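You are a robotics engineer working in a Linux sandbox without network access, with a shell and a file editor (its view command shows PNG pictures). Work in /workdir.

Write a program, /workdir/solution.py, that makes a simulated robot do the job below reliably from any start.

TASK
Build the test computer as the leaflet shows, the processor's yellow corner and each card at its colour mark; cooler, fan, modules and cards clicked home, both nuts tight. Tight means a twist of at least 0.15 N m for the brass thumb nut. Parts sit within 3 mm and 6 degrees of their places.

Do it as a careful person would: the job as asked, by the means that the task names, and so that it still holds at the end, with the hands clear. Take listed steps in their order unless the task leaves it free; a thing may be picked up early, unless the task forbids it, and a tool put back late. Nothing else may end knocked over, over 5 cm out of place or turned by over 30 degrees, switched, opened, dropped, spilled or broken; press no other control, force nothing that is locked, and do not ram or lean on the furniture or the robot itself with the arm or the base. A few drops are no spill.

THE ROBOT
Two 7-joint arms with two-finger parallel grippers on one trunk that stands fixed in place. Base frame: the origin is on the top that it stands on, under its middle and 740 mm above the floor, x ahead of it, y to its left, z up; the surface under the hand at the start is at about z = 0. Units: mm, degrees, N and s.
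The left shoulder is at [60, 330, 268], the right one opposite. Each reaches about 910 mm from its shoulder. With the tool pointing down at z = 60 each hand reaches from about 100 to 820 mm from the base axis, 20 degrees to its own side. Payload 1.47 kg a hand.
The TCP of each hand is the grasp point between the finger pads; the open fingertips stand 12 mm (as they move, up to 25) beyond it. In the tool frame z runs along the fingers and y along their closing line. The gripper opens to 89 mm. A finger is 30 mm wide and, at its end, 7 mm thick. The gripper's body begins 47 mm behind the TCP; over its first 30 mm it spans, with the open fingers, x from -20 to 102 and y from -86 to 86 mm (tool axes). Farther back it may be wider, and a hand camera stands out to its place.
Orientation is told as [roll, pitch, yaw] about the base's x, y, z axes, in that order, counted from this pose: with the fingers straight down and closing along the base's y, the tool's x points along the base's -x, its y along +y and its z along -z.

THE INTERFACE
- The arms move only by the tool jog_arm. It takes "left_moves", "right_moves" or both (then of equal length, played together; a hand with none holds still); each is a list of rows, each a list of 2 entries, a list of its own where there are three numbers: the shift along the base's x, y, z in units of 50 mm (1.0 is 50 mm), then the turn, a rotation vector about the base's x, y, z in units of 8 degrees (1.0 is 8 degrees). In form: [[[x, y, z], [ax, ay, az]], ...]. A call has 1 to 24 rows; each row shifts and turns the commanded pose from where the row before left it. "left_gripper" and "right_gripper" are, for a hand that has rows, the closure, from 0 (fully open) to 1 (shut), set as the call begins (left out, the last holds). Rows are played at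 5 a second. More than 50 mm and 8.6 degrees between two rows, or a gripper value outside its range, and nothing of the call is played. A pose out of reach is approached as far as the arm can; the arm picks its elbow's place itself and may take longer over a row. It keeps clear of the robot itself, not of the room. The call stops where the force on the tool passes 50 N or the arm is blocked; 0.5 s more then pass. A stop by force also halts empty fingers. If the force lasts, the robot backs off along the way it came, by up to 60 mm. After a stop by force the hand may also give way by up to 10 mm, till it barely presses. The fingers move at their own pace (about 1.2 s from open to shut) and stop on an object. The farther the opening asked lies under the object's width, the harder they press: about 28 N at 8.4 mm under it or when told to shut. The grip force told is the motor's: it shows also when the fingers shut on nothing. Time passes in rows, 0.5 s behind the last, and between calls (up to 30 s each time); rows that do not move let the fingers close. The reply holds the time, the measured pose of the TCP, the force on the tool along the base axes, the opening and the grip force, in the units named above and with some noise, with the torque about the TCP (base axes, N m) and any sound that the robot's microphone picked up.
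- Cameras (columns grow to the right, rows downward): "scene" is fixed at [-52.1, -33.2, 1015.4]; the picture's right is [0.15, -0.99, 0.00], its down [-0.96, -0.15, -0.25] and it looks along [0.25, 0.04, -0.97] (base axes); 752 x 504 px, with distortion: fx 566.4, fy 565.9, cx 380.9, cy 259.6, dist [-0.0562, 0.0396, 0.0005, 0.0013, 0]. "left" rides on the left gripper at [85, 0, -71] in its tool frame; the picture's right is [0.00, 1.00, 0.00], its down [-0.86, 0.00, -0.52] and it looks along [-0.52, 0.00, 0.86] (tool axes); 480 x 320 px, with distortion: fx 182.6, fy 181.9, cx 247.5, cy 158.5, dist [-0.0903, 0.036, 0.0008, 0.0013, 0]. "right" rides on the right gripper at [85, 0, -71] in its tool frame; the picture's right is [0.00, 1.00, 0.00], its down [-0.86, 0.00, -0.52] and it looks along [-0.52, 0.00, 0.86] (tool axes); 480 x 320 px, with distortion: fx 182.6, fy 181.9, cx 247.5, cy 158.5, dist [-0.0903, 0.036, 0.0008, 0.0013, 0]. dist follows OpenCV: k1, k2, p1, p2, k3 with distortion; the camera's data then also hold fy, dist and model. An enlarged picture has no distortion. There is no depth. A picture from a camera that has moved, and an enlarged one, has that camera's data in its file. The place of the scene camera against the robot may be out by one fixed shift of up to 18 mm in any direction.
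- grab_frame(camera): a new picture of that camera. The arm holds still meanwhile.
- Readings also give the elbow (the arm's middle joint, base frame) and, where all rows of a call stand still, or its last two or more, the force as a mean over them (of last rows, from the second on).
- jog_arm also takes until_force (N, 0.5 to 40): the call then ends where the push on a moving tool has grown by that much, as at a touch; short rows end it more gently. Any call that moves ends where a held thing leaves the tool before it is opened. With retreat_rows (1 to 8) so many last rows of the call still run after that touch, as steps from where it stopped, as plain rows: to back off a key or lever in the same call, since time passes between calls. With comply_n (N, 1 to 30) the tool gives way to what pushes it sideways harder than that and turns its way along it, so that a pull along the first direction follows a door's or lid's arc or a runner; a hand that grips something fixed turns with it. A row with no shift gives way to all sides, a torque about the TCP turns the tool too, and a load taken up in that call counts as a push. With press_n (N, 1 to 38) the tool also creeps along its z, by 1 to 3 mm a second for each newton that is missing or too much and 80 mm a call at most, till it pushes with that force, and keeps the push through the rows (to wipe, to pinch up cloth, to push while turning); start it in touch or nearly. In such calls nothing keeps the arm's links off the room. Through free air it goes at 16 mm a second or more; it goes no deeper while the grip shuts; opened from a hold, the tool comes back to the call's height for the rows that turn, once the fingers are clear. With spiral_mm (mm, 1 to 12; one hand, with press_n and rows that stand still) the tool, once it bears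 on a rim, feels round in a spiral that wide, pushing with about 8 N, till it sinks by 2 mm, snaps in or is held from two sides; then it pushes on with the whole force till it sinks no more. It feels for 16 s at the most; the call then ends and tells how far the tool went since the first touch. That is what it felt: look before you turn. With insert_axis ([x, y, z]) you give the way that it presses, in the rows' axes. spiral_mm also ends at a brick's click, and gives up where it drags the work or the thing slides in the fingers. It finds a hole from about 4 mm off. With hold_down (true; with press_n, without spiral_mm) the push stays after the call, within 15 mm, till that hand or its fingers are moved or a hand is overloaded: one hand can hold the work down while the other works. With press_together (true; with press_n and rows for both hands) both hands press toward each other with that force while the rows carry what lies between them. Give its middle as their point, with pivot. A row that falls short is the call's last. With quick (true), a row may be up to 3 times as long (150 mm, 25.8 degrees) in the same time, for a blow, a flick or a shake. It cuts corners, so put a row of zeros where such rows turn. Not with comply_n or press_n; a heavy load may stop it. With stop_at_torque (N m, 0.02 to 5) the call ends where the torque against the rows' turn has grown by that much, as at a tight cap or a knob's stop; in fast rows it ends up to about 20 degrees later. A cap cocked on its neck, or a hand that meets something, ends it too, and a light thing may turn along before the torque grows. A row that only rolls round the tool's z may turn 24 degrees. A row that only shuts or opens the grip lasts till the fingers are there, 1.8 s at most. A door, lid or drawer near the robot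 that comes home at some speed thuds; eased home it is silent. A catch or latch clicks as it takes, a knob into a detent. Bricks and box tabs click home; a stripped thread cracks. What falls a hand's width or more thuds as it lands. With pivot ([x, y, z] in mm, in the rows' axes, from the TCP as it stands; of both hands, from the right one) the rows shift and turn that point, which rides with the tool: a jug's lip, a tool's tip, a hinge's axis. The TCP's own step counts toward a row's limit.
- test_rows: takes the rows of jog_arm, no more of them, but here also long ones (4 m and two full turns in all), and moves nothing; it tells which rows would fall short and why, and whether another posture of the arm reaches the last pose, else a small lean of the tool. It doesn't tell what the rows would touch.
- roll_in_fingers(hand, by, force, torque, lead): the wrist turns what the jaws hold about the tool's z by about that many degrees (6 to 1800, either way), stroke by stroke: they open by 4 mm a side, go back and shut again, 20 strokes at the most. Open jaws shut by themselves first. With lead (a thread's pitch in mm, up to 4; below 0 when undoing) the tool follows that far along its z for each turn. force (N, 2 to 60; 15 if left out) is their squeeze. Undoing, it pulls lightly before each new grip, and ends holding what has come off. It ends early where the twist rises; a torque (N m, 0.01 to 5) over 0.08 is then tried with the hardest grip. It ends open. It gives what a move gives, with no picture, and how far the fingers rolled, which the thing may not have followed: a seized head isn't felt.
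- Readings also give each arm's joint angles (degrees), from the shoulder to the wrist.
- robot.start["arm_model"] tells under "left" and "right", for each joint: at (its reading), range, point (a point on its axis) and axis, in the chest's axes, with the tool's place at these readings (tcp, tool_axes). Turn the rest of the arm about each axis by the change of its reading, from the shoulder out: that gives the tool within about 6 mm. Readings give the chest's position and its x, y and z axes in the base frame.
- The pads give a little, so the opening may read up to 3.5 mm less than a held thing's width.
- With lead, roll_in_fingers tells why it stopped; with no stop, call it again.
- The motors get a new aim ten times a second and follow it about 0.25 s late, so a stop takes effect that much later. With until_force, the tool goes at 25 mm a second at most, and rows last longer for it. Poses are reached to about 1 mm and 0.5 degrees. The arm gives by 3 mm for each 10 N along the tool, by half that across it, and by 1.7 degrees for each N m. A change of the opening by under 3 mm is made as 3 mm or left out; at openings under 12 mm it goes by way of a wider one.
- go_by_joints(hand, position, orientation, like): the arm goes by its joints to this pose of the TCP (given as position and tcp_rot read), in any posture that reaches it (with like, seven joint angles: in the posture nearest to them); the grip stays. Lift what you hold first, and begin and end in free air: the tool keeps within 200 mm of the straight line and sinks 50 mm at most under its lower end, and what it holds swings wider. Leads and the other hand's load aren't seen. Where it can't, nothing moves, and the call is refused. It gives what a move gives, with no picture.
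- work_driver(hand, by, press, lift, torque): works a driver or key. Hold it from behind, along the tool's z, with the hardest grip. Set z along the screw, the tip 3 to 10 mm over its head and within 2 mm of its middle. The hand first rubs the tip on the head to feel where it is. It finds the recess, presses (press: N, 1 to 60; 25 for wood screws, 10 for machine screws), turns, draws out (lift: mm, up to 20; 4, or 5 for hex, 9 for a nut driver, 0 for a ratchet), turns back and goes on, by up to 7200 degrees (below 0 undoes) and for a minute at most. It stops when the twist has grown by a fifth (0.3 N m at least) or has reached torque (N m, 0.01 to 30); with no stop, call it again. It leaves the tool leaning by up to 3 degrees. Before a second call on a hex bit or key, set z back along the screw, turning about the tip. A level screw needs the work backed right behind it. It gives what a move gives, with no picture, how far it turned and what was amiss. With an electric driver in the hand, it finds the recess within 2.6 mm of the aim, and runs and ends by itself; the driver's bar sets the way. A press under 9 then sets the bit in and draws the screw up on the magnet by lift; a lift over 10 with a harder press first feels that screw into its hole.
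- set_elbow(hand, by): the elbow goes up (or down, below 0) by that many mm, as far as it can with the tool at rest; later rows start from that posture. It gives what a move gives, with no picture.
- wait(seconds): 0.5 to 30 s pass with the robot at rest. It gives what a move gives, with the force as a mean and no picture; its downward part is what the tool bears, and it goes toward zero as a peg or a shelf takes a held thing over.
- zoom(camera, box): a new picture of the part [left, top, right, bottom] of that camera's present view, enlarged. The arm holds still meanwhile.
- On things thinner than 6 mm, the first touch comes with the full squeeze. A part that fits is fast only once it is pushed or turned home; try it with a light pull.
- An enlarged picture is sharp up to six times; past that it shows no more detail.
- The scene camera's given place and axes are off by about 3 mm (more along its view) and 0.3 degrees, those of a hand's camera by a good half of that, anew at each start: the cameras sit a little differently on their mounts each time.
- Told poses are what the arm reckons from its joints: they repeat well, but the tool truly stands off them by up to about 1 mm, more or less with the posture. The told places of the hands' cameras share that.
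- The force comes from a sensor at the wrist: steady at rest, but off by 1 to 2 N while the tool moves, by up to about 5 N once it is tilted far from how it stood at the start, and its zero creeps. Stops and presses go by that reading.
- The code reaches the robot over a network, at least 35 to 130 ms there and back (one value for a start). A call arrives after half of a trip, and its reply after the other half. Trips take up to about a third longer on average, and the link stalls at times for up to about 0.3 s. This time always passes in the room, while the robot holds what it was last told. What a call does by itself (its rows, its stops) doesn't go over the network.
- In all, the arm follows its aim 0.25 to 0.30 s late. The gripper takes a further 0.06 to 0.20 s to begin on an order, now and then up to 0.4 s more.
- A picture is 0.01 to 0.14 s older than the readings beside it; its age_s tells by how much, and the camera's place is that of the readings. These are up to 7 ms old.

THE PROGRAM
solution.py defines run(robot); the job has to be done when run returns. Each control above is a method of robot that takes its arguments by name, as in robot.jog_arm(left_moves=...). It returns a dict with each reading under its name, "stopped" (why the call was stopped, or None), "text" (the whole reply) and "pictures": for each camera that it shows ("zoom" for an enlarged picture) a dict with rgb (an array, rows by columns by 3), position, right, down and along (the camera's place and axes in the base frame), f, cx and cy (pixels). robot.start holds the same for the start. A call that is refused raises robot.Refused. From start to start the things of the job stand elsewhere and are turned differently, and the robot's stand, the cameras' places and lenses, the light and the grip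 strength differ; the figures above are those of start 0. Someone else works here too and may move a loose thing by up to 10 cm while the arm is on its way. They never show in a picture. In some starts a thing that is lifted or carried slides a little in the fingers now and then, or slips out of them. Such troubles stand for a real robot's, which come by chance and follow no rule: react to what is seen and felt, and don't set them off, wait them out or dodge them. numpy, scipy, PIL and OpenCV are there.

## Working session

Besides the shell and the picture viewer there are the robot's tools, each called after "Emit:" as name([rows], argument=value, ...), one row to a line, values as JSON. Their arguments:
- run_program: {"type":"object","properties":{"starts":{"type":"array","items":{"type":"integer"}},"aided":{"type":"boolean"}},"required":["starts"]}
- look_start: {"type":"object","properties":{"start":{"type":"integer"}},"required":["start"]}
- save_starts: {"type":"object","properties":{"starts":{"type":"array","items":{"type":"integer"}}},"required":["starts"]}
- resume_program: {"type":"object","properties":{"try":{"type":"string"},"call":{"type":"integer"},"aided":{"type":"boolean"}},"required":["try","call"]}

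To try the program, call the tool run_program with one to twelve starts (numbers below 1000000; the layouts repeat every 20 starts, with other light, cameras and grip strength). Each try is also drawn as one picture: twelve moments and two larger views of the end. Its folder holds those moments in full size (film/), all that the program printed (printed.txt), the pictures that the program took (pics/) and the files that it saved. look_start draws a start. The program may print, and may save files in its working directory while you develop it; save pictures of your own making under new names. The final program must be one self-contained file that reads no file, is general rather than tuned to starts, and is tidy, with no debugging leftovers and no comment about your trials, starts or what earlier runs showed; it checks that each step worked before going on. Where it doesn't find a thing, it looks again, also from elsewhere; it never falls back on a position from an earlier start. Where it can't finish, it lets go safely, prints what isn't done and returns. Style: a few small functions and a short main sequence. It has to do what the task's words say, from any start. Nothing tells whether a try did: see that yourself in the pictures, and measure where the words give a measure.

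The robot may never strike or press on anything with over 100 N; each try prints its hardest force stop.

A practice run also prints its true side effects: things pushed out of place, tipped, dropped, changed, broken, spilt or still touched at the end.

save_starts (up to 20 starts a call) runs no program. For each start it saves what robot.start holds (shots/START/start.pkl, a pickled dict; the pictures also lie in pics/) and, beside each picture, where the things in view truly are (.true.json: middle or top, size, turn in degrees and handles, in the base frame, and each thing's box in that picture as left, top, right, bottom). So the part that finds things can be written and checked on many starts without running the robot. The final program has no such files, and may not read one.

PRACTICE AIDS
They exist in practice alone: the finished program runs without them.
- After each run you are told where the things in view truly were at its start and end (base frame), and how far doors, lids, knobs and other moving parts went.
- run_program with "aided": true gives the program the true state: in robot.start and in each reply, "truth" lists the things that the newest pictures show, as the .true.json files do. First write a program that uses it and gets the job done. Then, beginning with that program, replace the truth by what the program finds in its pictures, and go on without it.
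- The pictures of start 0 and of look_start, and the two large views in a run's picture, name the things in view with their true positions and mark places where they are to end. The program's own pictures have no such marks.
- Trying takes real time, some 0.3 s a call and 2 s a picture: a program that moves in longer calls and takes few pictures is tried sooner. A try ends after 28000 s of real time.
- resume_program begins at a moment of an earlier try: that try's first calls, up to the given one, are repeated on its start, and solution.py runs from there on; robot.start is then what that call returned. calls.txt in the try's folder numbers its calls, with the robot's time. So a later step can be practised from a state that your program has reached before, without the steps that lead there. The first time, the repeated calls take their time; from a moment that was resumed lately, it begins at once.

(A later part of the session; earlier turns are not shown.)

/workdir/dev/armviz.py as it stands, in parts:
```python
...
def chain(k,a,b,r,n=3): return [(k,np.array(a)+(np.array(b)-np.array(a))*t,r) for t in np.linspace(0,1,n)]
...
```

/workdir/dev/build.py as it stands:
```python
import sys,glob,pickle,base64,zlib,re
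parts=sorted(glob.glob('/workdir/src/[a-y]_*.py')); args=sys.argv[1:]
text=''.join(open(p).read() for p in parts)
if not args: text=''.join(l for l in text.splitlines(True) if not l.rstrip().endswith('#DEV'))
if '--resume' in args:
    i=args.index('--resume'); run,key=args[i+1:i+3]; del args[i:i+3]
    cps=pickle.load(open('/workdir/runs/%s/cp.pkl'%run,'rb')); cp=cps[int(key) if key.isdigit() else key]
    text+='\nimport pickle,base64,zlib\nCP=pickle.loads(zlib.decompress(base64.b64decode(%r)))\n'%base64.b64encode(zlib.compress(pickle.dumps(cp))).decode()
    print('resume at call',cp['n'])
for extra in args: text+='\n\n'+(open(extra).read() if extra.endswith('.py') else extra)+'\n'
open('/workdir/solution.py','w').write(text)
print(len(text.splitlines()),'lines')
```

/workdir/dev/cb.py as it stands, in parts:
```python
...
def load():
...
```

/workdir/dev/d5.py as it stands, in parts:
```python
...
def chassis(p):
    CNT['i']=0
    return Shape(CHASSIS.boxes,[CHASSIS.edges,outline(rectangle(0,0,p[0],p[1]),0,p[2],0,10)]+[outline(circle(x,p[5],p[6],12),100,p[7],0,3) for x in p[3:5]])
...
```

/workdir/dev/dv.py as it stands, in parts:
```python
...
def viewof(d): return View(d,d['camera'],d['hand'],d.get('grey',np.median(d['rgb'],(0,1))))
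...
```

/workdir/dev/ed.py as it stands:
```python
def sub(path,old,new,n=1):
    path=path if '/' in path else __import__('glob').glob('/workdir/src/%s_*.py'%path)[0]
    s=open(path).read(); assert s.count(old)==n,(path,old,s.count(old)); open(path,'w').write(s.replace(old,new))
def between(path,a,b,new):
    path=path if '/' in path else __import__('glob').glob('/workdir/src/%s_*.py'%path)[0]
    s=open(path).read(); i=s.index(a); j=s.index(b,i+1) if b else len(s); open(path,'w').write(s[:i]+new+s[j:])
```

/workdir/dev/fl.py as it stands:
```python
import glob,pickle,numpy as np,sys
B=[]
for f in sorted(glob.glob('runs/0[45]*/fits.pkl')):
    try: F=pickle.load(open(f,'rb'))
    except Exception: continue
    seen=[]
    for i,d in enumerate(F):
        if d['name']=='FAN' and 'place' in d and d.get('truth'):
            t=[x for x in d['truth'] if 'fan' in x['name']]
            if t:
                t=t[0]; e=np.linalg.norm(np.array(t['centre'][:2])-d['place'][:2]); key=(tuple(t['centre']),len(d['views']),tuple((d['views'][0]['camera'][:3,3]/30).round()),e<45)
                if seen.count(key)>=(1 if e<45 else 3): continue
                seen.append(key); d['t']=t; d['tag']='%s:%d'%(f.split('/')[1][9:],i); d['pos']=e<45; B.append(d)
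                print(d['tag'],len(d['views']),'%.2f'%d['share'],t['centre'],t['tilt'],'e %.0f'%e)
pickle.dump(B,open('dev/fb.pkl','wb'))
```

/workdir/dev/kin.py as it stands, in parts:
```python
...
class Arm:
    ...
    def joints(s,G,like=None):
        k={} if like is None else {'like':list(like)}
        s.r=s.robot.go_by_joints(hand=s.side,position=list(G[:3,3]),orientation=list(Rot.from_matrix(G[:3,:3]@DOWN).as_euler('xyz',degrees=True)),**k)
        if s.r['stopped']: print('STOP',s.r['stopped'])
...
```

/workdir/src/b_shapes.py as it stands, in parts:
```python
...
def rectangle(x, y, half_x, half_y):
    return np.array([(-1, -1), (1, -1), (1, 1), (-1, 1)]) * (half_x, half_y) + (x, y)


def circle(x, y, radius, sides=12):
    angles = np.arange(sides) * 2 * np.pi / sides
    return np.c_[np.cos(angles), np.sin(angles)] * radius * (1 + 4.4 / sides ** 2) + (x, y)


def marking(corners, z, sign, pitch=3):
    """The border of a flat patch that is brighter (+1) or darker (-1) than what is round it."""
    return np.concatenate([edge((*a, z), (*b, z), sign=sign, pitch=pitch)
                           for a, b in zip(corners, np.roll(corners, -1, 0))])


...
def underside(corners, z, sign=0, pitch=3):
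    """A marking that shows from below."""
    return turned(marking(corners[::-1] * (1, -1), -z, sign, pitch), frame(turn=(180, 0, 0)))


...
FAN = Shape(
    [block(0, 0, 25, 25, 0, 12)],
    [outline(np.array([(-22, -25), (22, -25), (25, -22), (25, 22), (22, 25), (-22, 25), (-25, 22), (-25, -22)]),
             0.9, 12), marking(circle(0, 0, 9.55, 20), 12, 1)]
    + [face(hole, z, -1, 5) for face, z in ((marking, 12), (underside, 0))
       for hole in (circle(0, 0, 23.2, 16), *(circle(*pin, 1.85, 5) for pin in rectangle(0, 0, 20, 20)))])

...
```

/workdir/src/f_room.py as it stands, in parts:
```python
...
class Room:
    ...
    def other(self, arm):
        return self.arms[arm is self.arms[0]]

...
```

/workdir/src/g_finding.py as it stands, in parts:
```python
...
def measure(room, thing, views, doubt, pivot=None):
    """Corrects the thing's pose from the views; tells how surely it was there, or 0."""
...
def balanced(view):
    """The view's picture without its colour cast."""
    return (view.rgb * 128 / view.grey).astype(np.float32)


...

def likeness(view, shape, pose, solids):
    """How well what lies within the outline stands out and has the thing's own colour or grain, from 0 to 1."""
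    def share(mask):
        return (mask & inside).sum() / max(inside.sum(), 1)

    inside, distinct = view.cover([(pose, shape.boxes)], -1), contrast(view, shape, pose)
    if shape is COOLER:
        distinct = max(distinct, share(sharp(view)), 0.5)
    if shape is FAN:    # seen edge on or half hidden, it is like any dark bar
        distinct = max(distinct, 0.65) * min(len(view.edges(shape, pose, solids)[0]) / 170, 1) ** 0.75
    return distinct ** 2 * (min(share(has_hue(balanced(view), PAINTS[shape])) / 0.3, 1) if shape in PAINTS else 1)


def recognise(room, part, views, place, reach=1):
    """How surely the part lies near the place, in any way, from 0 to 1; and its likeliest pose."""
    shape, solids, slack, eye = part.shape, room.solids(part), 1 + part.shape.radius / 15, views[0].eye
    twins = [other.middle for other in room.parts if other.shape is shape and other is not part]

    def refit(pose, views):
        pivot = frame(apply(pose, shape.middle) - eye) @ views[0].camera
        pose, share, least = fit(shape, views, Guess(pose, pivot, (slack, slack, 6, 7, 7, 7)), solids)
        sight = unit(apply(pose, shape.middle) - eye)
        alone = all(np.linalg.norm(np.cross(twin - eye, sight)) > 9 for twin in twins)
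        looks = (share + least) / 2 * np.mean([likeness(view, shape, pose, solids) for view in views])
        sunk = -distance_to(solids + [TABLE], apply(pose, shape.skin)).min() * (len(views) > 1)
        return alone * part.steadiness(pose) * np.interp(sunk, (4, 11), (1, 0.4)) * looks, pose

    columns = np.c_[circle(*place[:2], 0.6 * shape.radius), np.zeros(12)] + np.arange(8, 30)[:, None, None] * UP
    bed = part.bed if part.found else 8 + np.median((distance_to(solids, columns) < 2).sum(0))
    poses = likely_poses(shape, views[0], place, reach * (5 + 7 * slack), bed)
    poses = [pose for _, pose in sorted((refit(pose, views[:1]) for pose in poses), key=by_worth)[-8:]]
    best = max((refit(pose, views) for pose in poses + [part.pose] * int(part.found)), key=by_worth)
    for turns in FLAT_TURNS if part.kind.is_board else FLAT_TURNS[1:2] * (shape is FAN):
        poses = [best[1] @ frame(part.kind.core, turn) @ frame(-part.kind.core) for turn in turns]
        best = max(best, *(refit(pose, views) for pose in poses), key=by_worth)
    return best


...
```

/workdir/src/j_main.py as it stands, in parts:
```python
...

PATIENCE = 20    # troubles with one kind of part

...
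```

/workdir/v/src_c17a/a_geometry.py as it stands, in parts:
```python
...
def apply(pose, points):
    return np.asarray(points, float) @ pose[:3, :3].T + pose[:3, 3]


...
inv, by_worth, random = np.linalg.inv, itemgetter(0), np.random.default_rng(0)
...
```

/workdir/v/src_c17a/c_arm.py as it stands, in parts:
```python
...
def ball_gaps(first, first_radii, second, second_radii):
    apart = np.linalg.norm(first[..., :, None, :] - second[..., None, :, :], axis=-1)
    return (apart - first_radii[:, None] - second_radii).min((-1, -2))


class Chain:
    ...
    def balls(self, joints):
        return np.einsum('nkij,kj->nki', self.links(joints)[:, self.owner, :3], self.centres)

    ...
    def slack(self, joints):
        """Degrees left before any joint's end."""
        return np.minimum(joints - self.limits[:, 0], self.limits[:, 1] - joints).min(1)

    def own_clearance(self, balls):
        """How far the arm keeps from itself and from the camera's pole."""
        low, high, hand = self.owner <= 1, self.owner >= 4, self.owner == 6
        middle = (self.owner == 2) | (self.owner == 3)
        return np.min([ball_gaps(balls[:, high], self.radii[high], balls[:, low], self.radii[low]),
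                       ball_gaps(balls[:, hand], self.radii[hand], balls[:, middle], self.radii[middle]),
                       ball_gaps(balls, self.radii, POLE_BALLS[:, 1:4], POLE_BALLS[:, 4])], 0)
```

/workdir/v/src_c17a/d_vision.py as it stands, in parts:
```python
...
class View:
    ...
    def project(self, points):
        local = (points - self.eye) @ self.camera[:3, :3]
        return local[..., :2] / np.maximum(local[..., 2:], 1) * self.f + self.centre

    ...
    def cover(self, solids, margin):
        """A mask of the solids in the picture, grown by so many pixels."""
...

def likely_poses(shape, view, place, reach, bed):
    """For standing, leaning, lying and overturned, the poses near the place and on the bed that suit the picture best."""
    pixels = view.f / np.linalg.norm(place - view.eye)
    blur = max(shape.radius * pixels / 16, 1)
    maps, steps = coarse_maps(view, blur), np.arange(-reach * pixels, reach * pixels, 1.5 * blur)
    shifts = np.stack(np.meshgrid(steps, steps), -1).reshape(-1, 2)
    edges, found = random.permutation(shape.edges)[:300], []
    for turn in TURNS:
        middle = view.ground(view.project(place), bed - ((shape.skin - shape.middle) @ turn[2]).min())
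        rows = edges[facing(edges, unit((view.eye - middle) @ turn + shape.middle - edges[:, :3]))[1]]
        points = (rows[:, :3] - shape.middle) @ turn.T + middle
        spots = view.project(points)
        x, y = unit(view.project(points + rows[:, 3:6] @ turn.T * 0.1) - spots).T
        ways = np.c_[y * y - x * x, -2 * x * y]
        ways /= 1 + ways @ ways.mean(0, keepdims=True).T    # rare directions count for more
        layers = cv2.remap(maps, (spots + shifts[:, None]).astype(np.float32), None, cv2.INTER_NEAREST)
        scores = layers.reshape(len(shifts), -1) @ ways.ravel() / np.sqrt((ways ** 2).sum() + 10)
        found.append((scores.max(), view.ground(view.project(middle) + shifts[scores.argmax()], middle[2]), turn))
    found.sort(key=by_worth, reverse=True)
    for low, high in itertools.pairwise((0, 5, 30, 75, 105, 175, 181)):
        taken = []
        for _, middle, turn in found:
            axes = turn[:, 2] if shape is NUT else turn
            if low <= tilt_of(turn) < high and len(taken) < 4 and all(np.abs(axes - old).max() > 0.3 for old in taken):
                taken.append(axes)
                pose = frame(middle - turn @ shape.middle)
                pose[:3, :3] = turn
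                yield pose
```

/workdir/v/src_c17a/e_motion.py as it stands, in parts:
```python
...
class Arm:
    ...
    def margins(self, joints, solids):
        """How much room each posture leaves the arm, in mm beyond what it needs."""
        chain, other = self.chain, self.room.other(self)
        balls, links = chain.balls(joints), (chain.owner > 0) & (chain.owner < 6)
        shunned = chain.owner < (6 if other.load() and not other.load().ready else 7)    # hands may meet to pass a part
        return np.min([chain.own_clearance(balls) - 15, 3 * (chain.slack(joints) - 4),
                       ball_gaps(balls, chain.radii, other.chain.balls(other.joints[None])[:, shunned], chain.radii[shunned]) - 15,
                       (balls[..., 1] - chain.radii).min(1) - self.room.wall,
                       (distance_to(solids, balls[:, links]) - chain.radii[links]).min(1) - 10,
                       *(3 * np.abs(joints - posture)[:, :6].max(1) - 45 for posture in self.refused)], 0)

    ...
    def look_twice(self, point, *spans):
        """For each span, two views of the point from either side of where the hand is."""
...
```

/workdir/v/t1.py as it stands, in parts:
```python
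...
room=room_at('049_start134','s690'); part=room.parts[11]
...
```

View /workdir/v/a.png

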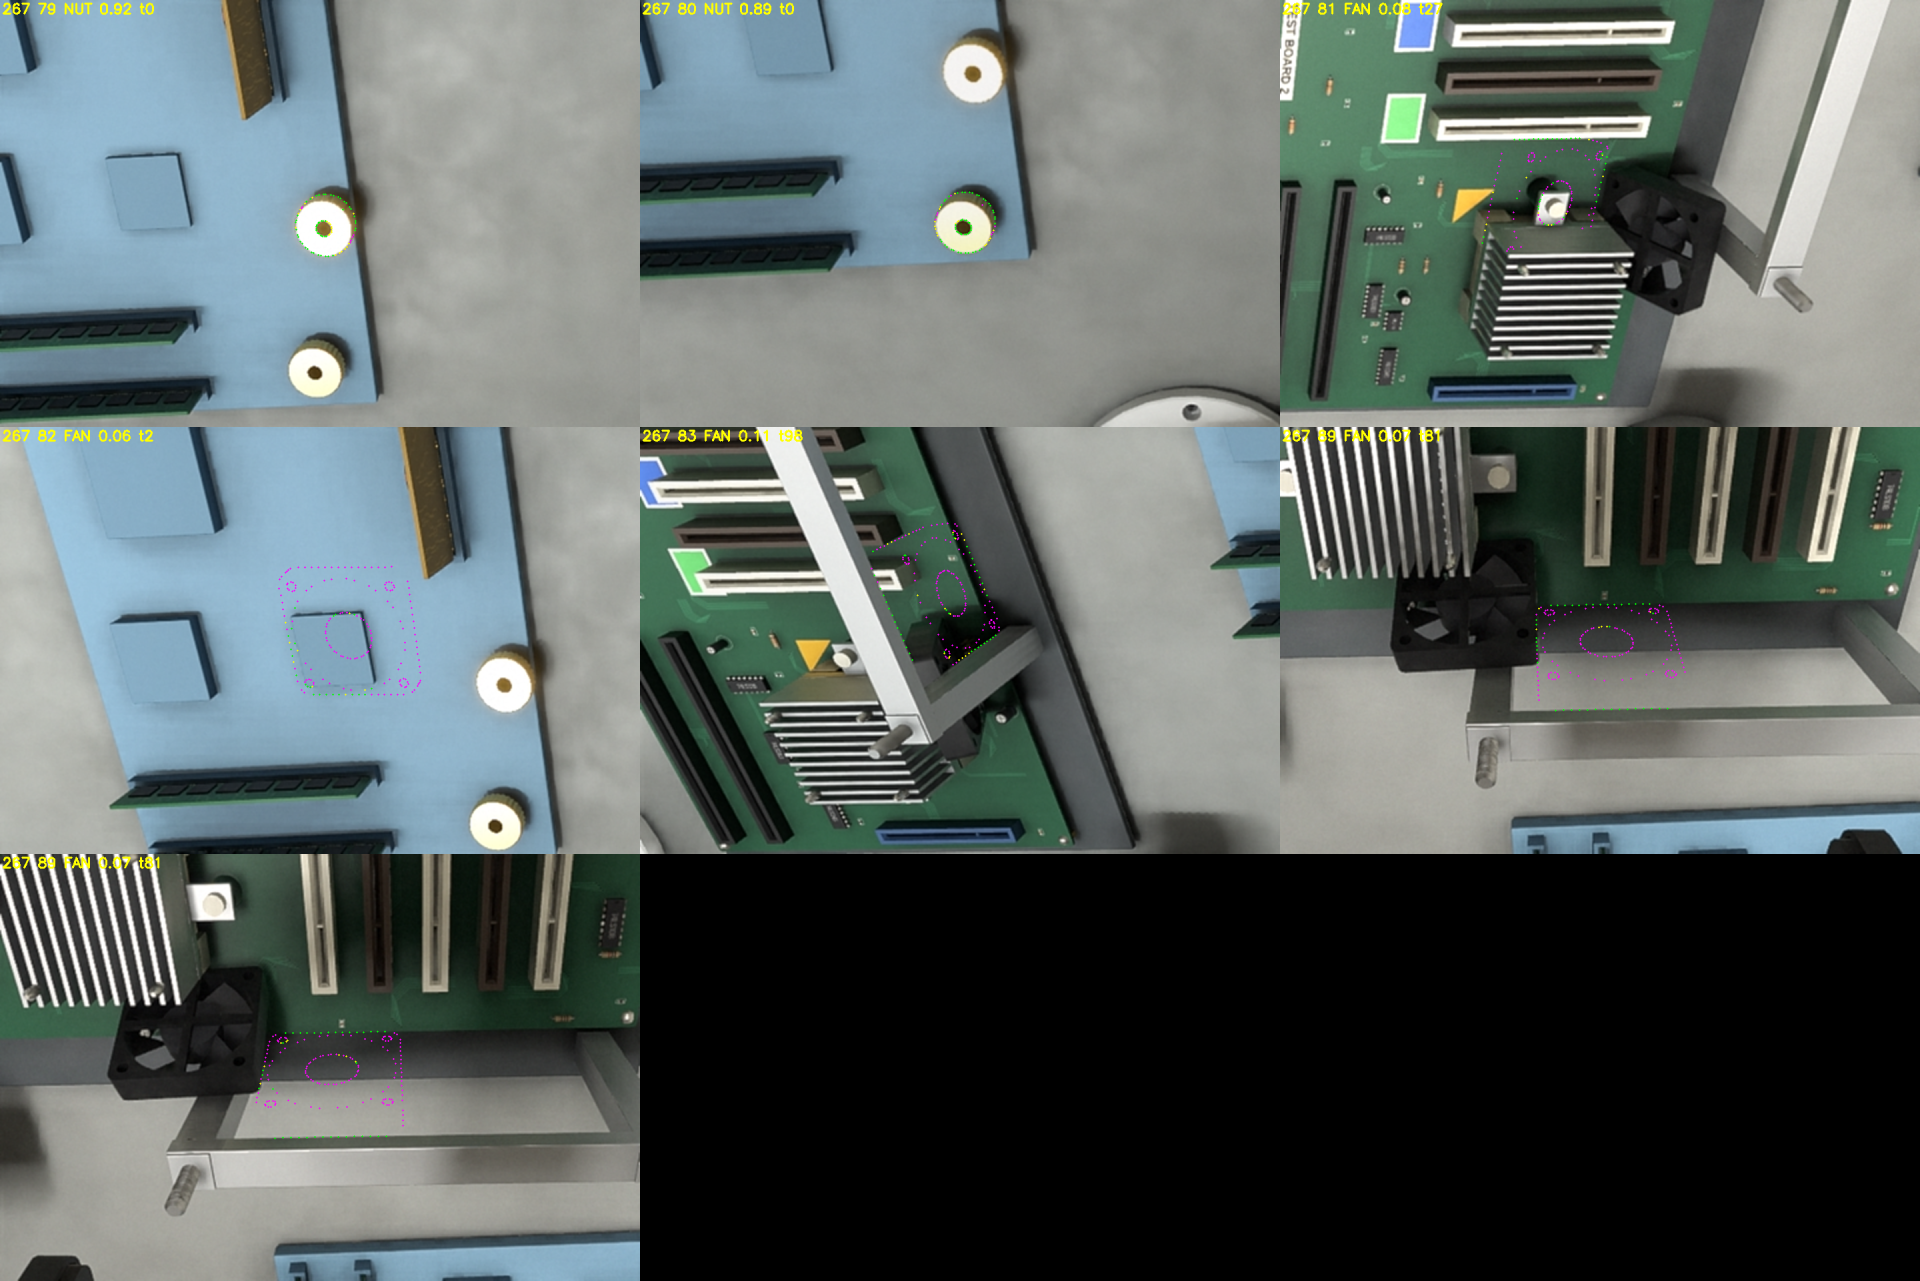

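```bash
cd /workdir && export PYTHONPATH=$PYTHONPATH:dev && cat dev/fb.py && sed -i 's/runs\/0\[45\]\*/runs\/0[456]*/' dev/fl.py && python3 dev/fl.py | awk '{print}' | tail -75 | cut -c1-70 | paste - - 
```

```text
# fan benchmark: python3 dev/fb.py [hard|easy|neg|all|tags] [show] [true]
from dv import *
import multiprocessing as mp
class RM:
    def __init__(s,f): s.f=f; s.parts=[]
    def solids(s,*a): return s.f['solids']
def job(f):
    cv2.setNumThreads(1)
    part=Part('fan',(0,0,0)); views=[viewof(d) for d in f['views']]; room=RM(f); t=f['t']; t0=time.time()
    c=np.array(t['centre']); mid=FAN.middle; extra=''
    if 'true' in sys.argv:
        out=[]
        for yaw in range(0,360,90):
          for h in range(0,360,15) if t['tilt']>4 else (0,):
            pose=frame(c,t['tilt']*np.array([np.cos(np.radians(h)),np.sin(np.radians(h)),0]))@upright(0,0,0,t['yaw']+yaw/4*(t['tilt']>4))@frame(-mid)
            pivot=frame(c-views[0].eye)@views[0].camera
            m=fit(FAN,views,Guess(pose,pivot,(2,2,3,5,5,7)),f['solids']); out.append(m)
        m=max(out,key=lambda m:m.share); pose=m.pose; w=m.share
    else:
        w,pose=recognise(room,part,views,f['place'],2.3 if 'wide' in sys.argv else 1)
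    m=polish(FAN,views,Guess(pose,frame(apply(pose,mid)),np.full(6,.01)),f['solids'],np.zeros(6))
    extra='share %.2f least %.2f like %.2f n %d'%(m.share,m.least,np.mean([likeness(v,FAN,pose,f["solids"]) for v in views]),len(views[0].edges(FAN,pose,f['solids'])[0]))
    v=views[0]; e=np.linalg.norm(v.project(apply(pose,mid))-v.project(c))/v.f*np.linalg.norm(c-v.eye); dt=tilt_of(pose)-t['tilt']
    bad=(e>5 or abs(dt)>9) if f['pos'] else (w>.1 and e>5)
    z=3; u=(v.project(c if f['pos'] else apply(pose,mid))*z).round().astype(int).clip(0,(480*z,320*z))
    im=cv2.copyMakeBorder(draw(v,[(FAN,pose)],z,f['solids']),200,200,200,200,0)[u[1]:u[1]+400,u[0]:u[0]+400].copy()
    im=(255*(im/255)**.6).astype(np.uint8)
    cv2.putText(im,'%s %.2f t%.0f/%d'%(f['tag'],w,tilt_of(pose),t['tilt']),(3,20),0,.6,(255,255,0),2)
    return im,bad,'%s x%d %.2f t%.0f/%d e%.1f %s %s %.0fs'%(f['tag'],len(views),w,tilt_of(pose),t['tilt'],e,'BAD' if bad else '',extra,time.time()-t0)
if __name__=='__main__':
    kind=lambda f:'neg' if not f['pos'] else 'hard' if f['share']<.5 else 'easy'
    B=[f for f in pickle.load(open('dev/fb.pkl','rb')) if 'all' in sys.argv or kind(f) in sys.argv or f['tag'] in sys.argv]
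    if 'easy' in sys.argv: B=[f for k,f in enumerate(B) if kind(f)!='easy' or k%4==0]
    if 'neg' in sys.argv: B=[f for f in B if kind(f)!='neg' or f['share']>.095]
    with mp.Pool(2) as p: R=p.map(job,B,1)
    for r in R: print(r[2])
    print('bad',sum(r[1] for r in R),'of',len(R))
    ims=[r[0] for r in R if r[1] or 'show' in sys.argv]
    if ims: montage(ims[:20],5 if len(ims)>12 else 4,'v/a.png')
212:68 2 0.69 [352.0, -14.0, 6.0] 0 e 2	220:45 1 0.05 [266.0, -109.0, 6.0] 0 e 160
220:46 1 0.67 [266.0, -109.0, 6.0] 0 e 10	220:69 2 0.66 [266.0, -109.0, 6.0] 0 e 2
221:44 1 0.02 [266.0, -64.0, 6.0] 0 e 153	221:45 1 0.62 [266.0, -64.0, 6.0] 0 e 6
221:71 2 0.51 [266.0, -64.0, 6.0] 0 e 1	240:45 1 0.02 [266.0, -109.0, 6.0] 0 e 165
240:46 1 0.71 [266.0, -109.0, 6.0] 0 e 5	247:103 1 0.23 [192.0, 70.0, 47.0] 66 e 28
247:104 1 0.02 [192.0, 70.0, 47.0] 66 e 259	247:105 1 0.09 [192.0, 70.0, 47.0] 66 e 357
247:106 1 0.31 [192.0, 70.0, 47.0] 66 e 309	247:107 1 0.26 [192.0, 70.0, 47.0] 66 e 8
247:108 1 0.25 [192.0, 70.0, 47.0] 66 e 286	247:110 1 0.24 [192.0, 70.0, 47.0] 66 e 81
247:112 1 0.05 [192.0, 70.0, 47.0] 66 e 264	247:113 2 0.04 [192.0, 70.0, 47.0] 66 e 311
247:114 2 0.02 [192.0, 70.0, 47.0] 66 e 311	247:137 2 0.03 [192.0, 70.0, 47.0] 66 e 668
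247:138 2 0.02 [192.0, 70.0, 47.0] 66 e 668	247:158 2 0.06 [192.0, 70.0, 47.0] 66 e 34
247:183 2 0.08 [192.0, 70.0, 47.0] 66 e 145	247:184 2 0.07 [192.0, 70.0, 47.0] 66 e 145
251:102 1 0.58 [329.0, -264.0, 20.0] 0 e 2	251:103 2 0.56 [329.0, -264.0, 20.0] 0 e 1
260:45 1 0.09 [266.0, -109.0, 6.0] 0 e 161	260:46 1 0.85 [266.0, -109.0, 6.0] 0 e 5
267:81 1 0.09 [207.0, 84.0, 35.0] 146 e 40	267:83 1 0.06 [207.0, 84.0, 35.0] 146 e 270
267:84 1 0.23 [207.0, 84.0, 35.0] 146 e 13	267:85 1 0.12 [207.0, 84.0, 35.0] 146 e 86
267:86 1 0.09 [207.0, 84.0, 35.0] 146 e 271	267:88 1 0.09 [207.0, 84.0, 35.0] 146 e 637
267:89 1 0.07 [207.0, 84.0, 35.0] 146 e 682	267:90 2 0.09 [207.0, 84.0, 35.0] 146 e 38
267:108 1 0.08 [207.0, 84.0, 35.0] 146 e 88	267:114 2 0.35 [207.0, 84.0, 35.0] 146 e 2
267:130 1 0.10 [198.0, 77.0, 36.0] 143 e 14	267:132 1 0.06 [198.0, 77.0, 36.0] 143 e 266
267:133 1 0.10 [198.0, 77.0, 36.0] 143 e 13	267:134 1 0.13 [198.0, 77.0, 36.0] 143 e 93
267:135 1 0.04 [198.0, 77.0, 36.0] 143 e 100	267:136 1 0.06 [198.0, 77.0, 36.0] 143 e 675
267:137 1 0.07 [198.0, 77.0, 36.0] 143 e 264	267:139 2 0.28 [198.0, 77.0, 36.0] 143 e 3
267:143 2 0.62 [380.0, -359.0, 6.0] 180 e 1	267:174 1 0.56 [380.0, -360.0, 6.0] 180 e 3
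267:175 2 0.51 [380.0, -360.0, 6.0] 180 e 1	271:79 1 0.57 [365.0, -58.0, 69.0] 10 e 2
271:80 2 0.40 [365.0, -58.0, 69.0] 10 e 3	267:81 1 0.08 [167.0, 59.0, 40.0] 116 e 21
267:82 1 0.06 [167.0, 59.0, 40.0] 116 e 262	267:83 1 0.11 [167.0, 59.0, 40.0] 116 e 11
267:85 1 0.10 [167.0, 59.0, 40.0] 116 e 64	267:86 1 0.04 [167.0, 59.0, 40.0] 116 e 674
267:87 1 0.07 [167.0, 59.0, 40.0] 116 e 264	267:88 1 0.08 [167.0, 59.0, 40.0] 116 e 603
267:89 2 0.07 [167.0, 59.0, 40.0] 116 e 49	267:90 2 0.06 [167.0, 59.0, 40.0] 116 e 49
267:103 1 0.08 [167.0, 59.0, 40.0] 116 e 49	267:111 1 0.06 [167.0, 59.0, 40.0] 116 e 49
267:112 1 0.13 [167.0, 59.0, 40.0] 116 e 49	267:113 1 0.04 [167.0, 59.0, 40.0] 116 e 362
267:114 1 0.05 [167.0, 59.0, 40.0] 116 e 255	267:115 2 0.06 [167.0, 59.0, 40.0] 116 e 78
267:116 2 0.07 [167.0, 59.0, 40.0] 116 e 78	267:138 1 0.08 [167.0, 59.0, 40.0] 116 e 78
267:141 2 0.04 [167.0, 59.0, 40.0] 116 e 116	267:142 2 0.10 [167.0, 59.0, 40.0] 116 e 116
267:165 2 0.09 [167.0, 59.0, 40.0] 116 e 133	267:166 2 0.10 [167.0, 59.0, 40.0] 116 e 133
267:186 1 0.13 [167.0, 59.0, 40.0] 116 e 133	267:187 2 0.10 [167.0, 59.0, 40.0] 116 e 131
267:188 2 0.09 [167.0, 59.0, 40.0] 116 e 131	
```

```bash
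cd /workdir && export PYTHONPATH=$PYTHONPATH:dev && cat > /tmp/e2.py <<'EOF'
from ed import *
sub('d','''def likely_poses(shape, view, place, reach, bed):
    """For standing, leaning, lying and overturned, the poses near the place and on the bed that suit the picture best."""
''','''def likely_poses(shape, view, place, reach, bed, tone):
    """For standing, leaning, lying and overturned, the poses near the place and on the bed that suit the picture best.

    The tone tells for each pixel how much it speaks for the thing being there.
    """
''')
sub('d','''    edges, found = random.permutation(shape.edges)[:300], []
''','''    edges, body, found = random.permutation(shape.edges)[:300], random.permutation(shape.skin)[:30], []
''')
sub('d','''        scores = layers.reshape(len(shifts), -1) @ ways.ravel() / np.sqrt((ways ** 2).sum() + 10)
''','''        scores = layers.reshape(len(shifts), -1) @ ways.ravel() / np.sqrt((ways ** 2).sum() + 10)
        spots = view.project((body - shape.middle) @ turn.T + middle)
        scores += cv2.remap(tone, (spots + shifts[:, None]).astype(np.float32), None, cv2.INTER_NEAREST).mean(1)
''')
sub('g','''def likeness(view, shape, pose, solids):''','''def darkness(view):
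    """How black each pixel is, from 0 to 1; the hand does not count."""
    black = np.interp(cv2.blur(balanced(view), (3, 3)).max(2), (DK0, DK1), (1, 0))
    return (black * ~view.cover(view.hand, 2)).astype(np.float32)


DK0, DK1, DKW = 25, 90, 4
def likeness(view, shape, pose, solids):''')
sub('g','''bed)
    poses = [pose for _''','''bed, DKW * (shape is FAN) * darkness(views[0]))
    poses = [pose for _''')
EOF
python3 /tmp/e2.py && python3 dev/build.py && cat > dev/dk.py <<'EOF'
from dv import *
for f in pickle.load(open('dev/fb.pkl','rb')):
    if f['share']>.09:
        v=viewof(f['views'][0]); inside=v.cover([(f['pose'],FAN.boxes)],-1); m=cv2.blur(balanced(v),(3,3)).max(2)[inside]
        c=np.array(f['t']['centre']); e=np.linalg.norm(v.project(apply(f['pose'],FAN.middle))-v.project(c))/v.f*np.linalg.norm(c-v.eye)
        if len(m): print('T' if e<6 else 'F',f['tag'],'%.2f'%f['share'],np.percentile(m,(20,40,60,80)).round().astype(int))
EOF
python3 dev/dk.py | sort | paste - - - 
```

```text
2029 lines
F 160:40 0.27 [ 36  48  74 114]	F 161:118 0.10 [ 80  96 135 146]	F 161:119 0.23 [ 77  88 105 137]
F 161:120 0.10 [ 59  62  75 111]	F 161:121 0.18 [30 34 37 44]	F 212:45 0.10 [133 162 169 179]
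F 247:103 0.23 [19 35 48 62]	F 247:105 0.09 [ 82  92 104 157]	F 247:106 0.31 [53 58 67 82]
F 247:107 0.26 [15 24 37 62]	F 247:108 0.25 [67 69 74 93]	F 247:110 0.24 [39 76 83 89]
F 267:112 0.13 [62 80 86 91]	F 267:130 0.10 [22 34 55 67]	F 267:133 0.10 [20 29 34 46]
F 267:134 0.13 [33 57 64 77]	F 267:142 0.10 [ 49  73  96 195]	F 267:166 0.10 [60 87 92 97]
F 267:186 0.13 [ 43  70  93 180]	F 267:187 0.10 [45 54 69 88]	F 267:188 0.09 [41 50 56 96]
F 267:83 0.11 [17 42 71 78]	F 267:84 0.23 [15 18 26 37]	F 267:85 0.10 [45 58 69 81]
F 267:85 0.12 [ 39  68  79 114]	F 267:88 0.09 [33 46 57 69]	F 63:113 0.12 [ 60 114 123 139]
F 63:117 0.10 [28 31 35 37]	F 63:120 0.27 [20 21 22 23]	F 63:188 0.11 [ 93 117 126 140]
F 63:192 0.15 [ 49  57  94 121]	F 63:208 0.15 [17 21 23 24]	F 63:93 0.12 [42 56 72 89]
F 63:97 0.10 [42 72 83 86]	F 72:38 0.11 [135 149 156 162]	T 120:39 0.68 [ 34  48  70 107]
T 120:73 0.78 [19 33 43 60]	T 136:73 0.53 [31 41 61 86]	T 136:74 0.55 [30 44 60 89]
T 140:40 0.68 [37 49 69 92]	T 140:93 0.59 [37 48 67 91]	T 141:39 0.70 [25 42 57 74]
T 141:64 0.66 [36 49 69 93]	T 160:41 0.73 [ 35  49  70 101]	T 161:114 0.23 [30 48 60 80]
T 161:117 0.27 [20 43 57 67]	T 161:122 0.17 [17 27 41 72]	T 161:39 0.79 [30 42 56 70]
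T 161:99 0.62 [18 24 40 60]	T 166:205 0.51 [32 42 70 91]	T 166:206 0.57 [29 38 58 77]
T 208:74 0.52 [ 37  46  83 107]	T 208:75 0.55 [25 34 43 53]	T 212:46 0.66 [26 45 58 70]
T 212:68 0.69 [ 42  55  72 100]	T 220:46 0.67 [ 32  46  68 103]	T 220:69 0.66 [23 32 39 59]
T 221:45 0.62 [31 48 65 88]	T 221:71 0.51 [20 30 42 54]	T 240:46 0.71 [33 43 60 81]
T 251:102 0.58 [36 46 80 99]	T 251:103 0.56 [35 46 68 95]	T 260:46 0.85 [32 43 57 81]
T 267:114 0.35 [11 14 18 23]	T 267:139 0.28 [12 16 20 26]	T 267:143 0.62 [12 19 24 27]
T 267:174 0.56 [30 39 57 66]	T 267:175 0.51 [28 38 48 58]	T 271:79 0.57 [23 41 51 70]
T 271:80 0.40 [17 27 36 46]	T 40:42 0.77 [39 50 69 92]	T 40:42 0.79 [39 50 69 92]
T 40:73 0.68 [13 24 32 38]	T 41:41 0.59 [35 51 79 97]	T 41:41 0.63 [35 51 78 98]
T 41:64 0.55 [27 39 52 67]	T 41:66 0.76 [36 50 62 86]	T 41:88 0.47 [25 30 38 57]
T 41:89 0.45 [25 37 45 64]	T 61:38 0.70 [34 51 68 87]	T 61:61 0.63 [19 28 39 49]
T 63:95 0.23 [ 33  51  71 115]	T 63:99 0.19 [27 35 58 80]	T 72:39 0.64 [21 37 50 61]
T 72:65 0.71 [19 36 48 64]		
```

```bash
cd /workdir && export PYTHONPATH=$PYTHONPATH:dev && cat > /tmp/e3.py <<'EOF'
from ed import *
sub('g','''DK0, DK1, DKW = 25, 90, 4''','''DK0, DK1, DKW = 25, 85, 6''')
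sub('g','''** 0.75
''','''** 0.75
        distinct *= min(share(darkness(view) > 0.5) / 0.4, 1)
''')
EOF
python3 /tmp/e3.py && python3 dev/build.py && time python3 dev/fb.py hard show | cut -c1-90
```

```text
2030 lines
41:88 x1 0.45 t23/23 e3.7  share 0.86 least 0.80 like 0.53 n 177 13s
41:89 x2 0.51 t22/23 e2.3  share 0.86 least 0.79 like 0.61 n 170 16s
63:93 x1 0.15 t27/28 e4.5  share 0.69 least 0.60 like 0.28 n 129 11s
63:95 x1 0.25 t28/28 e3.3  share 0.73 least 0.65 like 0.42 n 179 13s
63:99 x2 0.24 t27/28 e2.3  share 0.82 least 0.76 like 0.36 n 179 16s
161:114 x1 0.40 t3/3 e1.8  share 0.90 least 0.83 like 0.45 n 181 13s
161:117 x1 0.33 t3/3 e0.9  share 0.82 least 0.73 like 0.42 n 186 13s
161:122 x2 0.34 t3/3 e0.6  share 0.81 least 0.79 like 0.42 n 180 16s
247:103 x1 0.11 t47/66 e15.8 BAD share 0.32 least 0.29 like 0.42 n 184 11s
247:107 x1 0.08 t109/66 e23.0 BAD share 0.27 least 0.23 like 0.39 n 162 12s
247:158 x2 0.14 t67/66 e0.4  share 0.67 least 0.58 like 0.26 n 119 14s
267:81 x1 0.11 t41/146 e9.4 BAD share 0.35 least 0.25 like 0.42 n 179 13s
267:84 x1 0.23 t115/146 e29.8 BAD share 0.41 least 0.35 like 0.70 n 174 13s
267:90 x2 0.28 t33/146 e1.6 BAD share 0.58 least 0.53 like 0.58 n 177 19s
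267:114 x2 0.34 t34/146 e1.6 BAD share 0.68 least 0.64 like 0.61 n 182 14s
267:130 x1 0.25 t38/143 e0.4 BAD share 0.60 least 0.51 like 0.51 n 186 9s
267:133 x1 0.09 t103/143 e30.0 BAD share 0.27 least 0.21 like 0.41 n 166 9s
267:139 x2 0.30 t37/143 e1.5 BAD share 0.63 least 0.59 like 0.57 n 183 10s
271:80 x2 0.40 t10/10 e0.5  share 0.82 least 0.72 like 0.52 n 180 9s
267:81 x1 0.10 t85/116 e15.5 BAD share 0.29 least 0.26 like 0.42 n 173 8s
267:83 x1 0.09 t32/116 e49.9 BAD share 0.30 least 0.23 like 0.39 n 161 8s
bad 11 of 21
real	2m13.531s
user	4m9.138s
sys	0m4.063s
```

View /workdir/v/a.png

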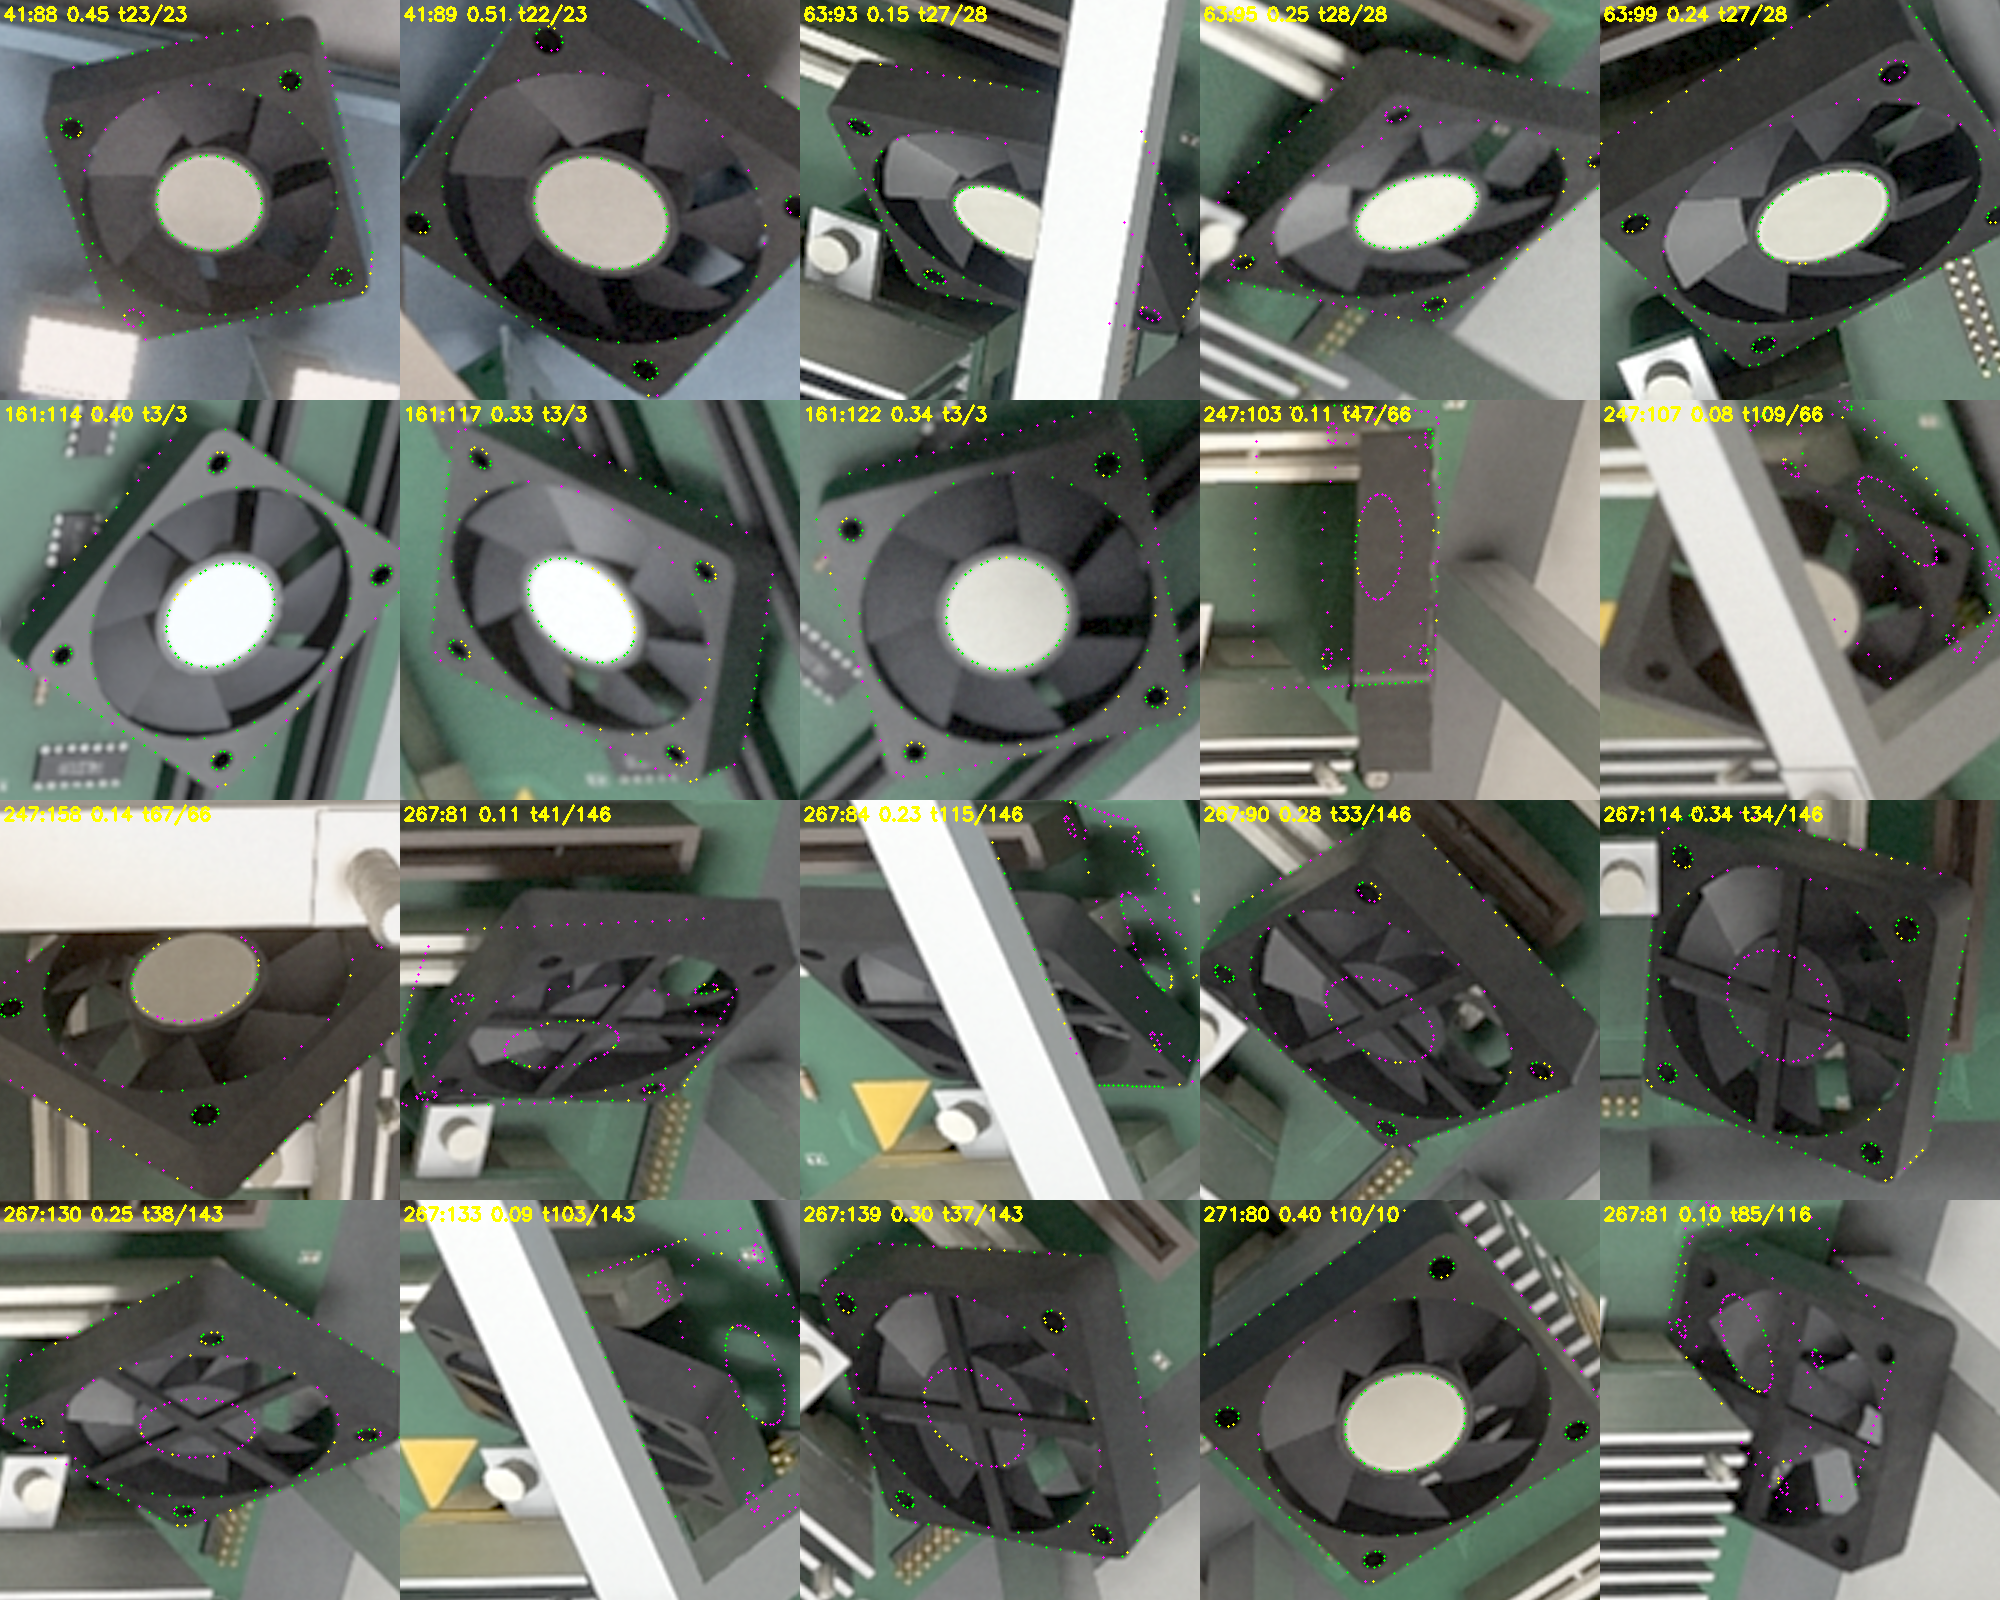

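```bash
cd /workdir && export PYTHONPATH=$PYTHONPATH:dev && cat > /tmp/e4.py <<'EOF'
from ed import *
sub('b','''             0.9, 12), marking(circle(0, 0, 9.55, 20), 12, 1)]
''','''             0.9, 12), marking(circle(0, 0, 9.55, 20), 12, 1)]
    + [underside(rectangle(0, 0, *strut), 0, 0, 5) for strut in ((22, 1.6), (1.6, 22))]
''')
EOF
python3 /tmp/e4.py && python3 dev/build.py && time python3 dev/fb.py 267:81 267:84 267:90 267:114 267:130 267:133 267:139 267:89 267:103 267:111 267:112 267:143 267:174 wide show | cut -c1-90
```

```text
2031 lines
267:81 x1 0.23 t146/146 e1.4  share 0.65 least 0.55 like 0.44 n 150 41s
267:84 x1 0.23 t115/146 e29.8 BAD share 0.41 least 0.35 like 0.71 n 172 40s
267:89 x1 0.06 t72/146 e973.7  share 0.70 least 0.16 like 0.16 n 66 40s
267:90 x2 0.26 t146/146 e1.6  share 0.67 least 0.58 like 0.49 n 150 47s
267:114 x2 0.34 t34/146 e1.6 BAD share 0.68 least 0.64 like 0.61 n 182 45s
267:130 x1 0.26 t143/143 e0.5  share 0.71 least 0.64 like 0.44 n 154 41s
267:133 x1 0.11 t83/143 e38.0 BAD share 0.34 least 0.28 like 0.42 n 169 41s
267:139 x2 0.30 t143/143 e1.7  share 0.75 least 0.72 like 0.48 n 154 46s
267:143 x2 0.62 t0/180 e1.8 BAD share 0.72 least 0.68 like 0.87 n 180 45s
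267:174 x1 0.57 t179/180 e1.2  share 0.90 least 0.85 like 0.77 n 176 40s
267:81 x1 0.10 t84/116 e15.5 BAD share 0.30 least 0.26 like 0.42 n 171 41s
267:89 x2 0.05 t9/116 e35.9  share 0.17 least 0.15 like 0.34 n 148 43s
267:90 x2 0.05 t153/116 e33.1  share 0.19 least 0.16 like 0.33 n 143 44s
267:103 x1 0.09 t66/116 e10.8  share 0.28 least 0.22 like 0.37 n 155 40s
267:111 x1 0.13 t64/116 e2.2  share 0.42 least 0.33 like 0.40 n 163 40s
267:112 x1 0.07 t57/116 e41.3  share 0.25 least 0.19 like 0.41 n 167 42s
267:114 x1 0.04 t19/116 e339.4  share 0.13 least 0.04 like 0.42 n 180 25s
bad 5 of 17
real	6m3.983s
user	11m33.696s
sys	0m0.616s
```

```bash
cd /workdir && export PYTHONPATH=$PYTHONPATH:dev && cat > /tmp/e5.py <<'EOF'
from ed import *
sub('g','''DK0, DK1, DKW = 25, 85, 6
''','')
sub('g','(DK0, DK1)','(25, 85)')
sub('g','DKW * (shape is FAN)','6 * (shape is FAN)')
EOF
python3 /tmp/e5.py && python3 dev/build.py && for d in runs/05[2-9]* runs/06[0-3]*; do n=$(grep -E "^(processor|cooler|fan|regulator|memory module|card|clamp bar|nut): " $d/printed.txt | cut -d: -f1 | sort | uniq -c | sort -rn | head -1 | tr -s ' '); r=$(grep -oE "^RESULT (built|\[[^]]*\])|The computer is built|Not done" $d/printed.txt); [ -n "$n" ] && echo "$(basename $d | sed s/_start/:/)$n ${r#RESULT }"; done | paste - - - ; awk 'length>125' solution.py | cut -c1-140
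```

```text
2030 lines
052:201 5 nut The computer is built	052:202 1 memory module The computer is built	052:205 20 processor Not done
052:208 20 fan Not done	052:209 20 memory module Not done	052:211 1 fan The computer is built
054:208 1 fan [2]	055:208 1 fan built	057:162 4 regulator built
057:163 1 card built	057:164 1 memory module built	057:165 1 card built
057:167 2 memory module built	057:168 2 regulator built	057:170 1 memory module built
057:171 3 card built	058:209 3 memory module built	058:212 3 memory module built
058:213 6 nut built	058:214 7 nut [10]	058:217 1 nut built
058:218 1 nut built	058:220 1 clamp bar built	058:221 7 nut [10]
059:226 2 processor built	059:229 1 processor built	059:240 5 processor [0, 1]
059:243 2 processor built	059:245 5 processor [0]	059:247 5 fan [2]
059:251 1 fan built	059:253 1 processor built	062:260 1 processor built
062:263 2 processor built	062:265 1 processor built	062:266 1 processor built
062:267 5 fan [2]	062:268 1 processor built	062:271 1 fan built
062:273 1 processor built	063:267 6 fan [2]	063:268 1 processor built
                       ball_gaps(balls, chain.radii, other.chain.balls(other.joints[None])[:, shunned], chain.radii[shunned]) - 15,
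    if not measure(room, room.chassis, *arm.look_twice(apply(room.chassis.pose, part.seat), 110), (2.5, 2.5, 1.5, 0.1, 0.1, 1)):
```

```bash
cd /workdir && export PYTHONPATH=$PYTHONPATH:dev && cat > /tmp/e6.py <<'EOF'
from ed import *
sub('e','''        shunned = chain.owner < (6 if other.load() and not other.load().ready else 7)    # hands may meet to pass a part
        return np.min([chain.own_clearance(balls) - 15, 3 * (chain.slack(joints) - 4),
                       ball_gaps(balls, chain.radii, other.chain.balls(other.joints[None])[:, shunned], chain.radii[shunned]) - 15,
''','''        shunned = chain.owner < (6 if other.load() and not other.load().ready else 7)    # hands may meet to pass a part
        others = other.chain.balls(other.joints[None])[:, shunned]
        return np.min([chain.own_clearance(balls) - 15, 3 * (chain.slack(joints) - 4),
                       ball_gaps(balls, chain.radii, others, chain.radii[shunned]) - 15,
''')
sub('i','''    if not measure(room, room.chassis, *arm.look_twice(apply(room.chassis.pose, part.seat), 110), (2.5, 2.5, 1.5, 0.1, 0.1, 1)):
''','''    views, = arm.look_twice(apply(room.chassis.pose, part.seat), 110)
    if not measure(room, room.chassis, views, (2.5, 2.5, 1.5, 0.1, 0.1, 1)):
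''')
sub('j','PATIENCE = 20','PATIENCE = 15')
EOF
python3 /tmp/e6.py && python3 dev/build.py --resume runs/062_start267 s378 dev/log.py dev/x7.py LAST=2 PATIENCE=4; grep -n "^37[6-9] \|^380 " runs/062_start267/calls.txt
```

```text
376:376 982.8 s zoom
377:377 983.0 s zoom
378:378 983.5 s zoom
379:379 998.0 s go_by_joints
380:380 999.4 s go_by_jointsTraceback (most recent call last):
  File "/workdir/dev/build.py", line 7, in <module>
    cps=pickle.load(open('/workdir/runs/%s/cp.pkl'%run,'rb')); cp=cps[int(key) if key.isdigit() else key]
                    ~~~~^^^^^^^^^^^^^^^^^^^^^^^^^^^^^^^^^^^^
FileNotFoundError: [Errno 2] No such file or directory: '/workdir/runs/runs/062_start267/cp.pkl'
```

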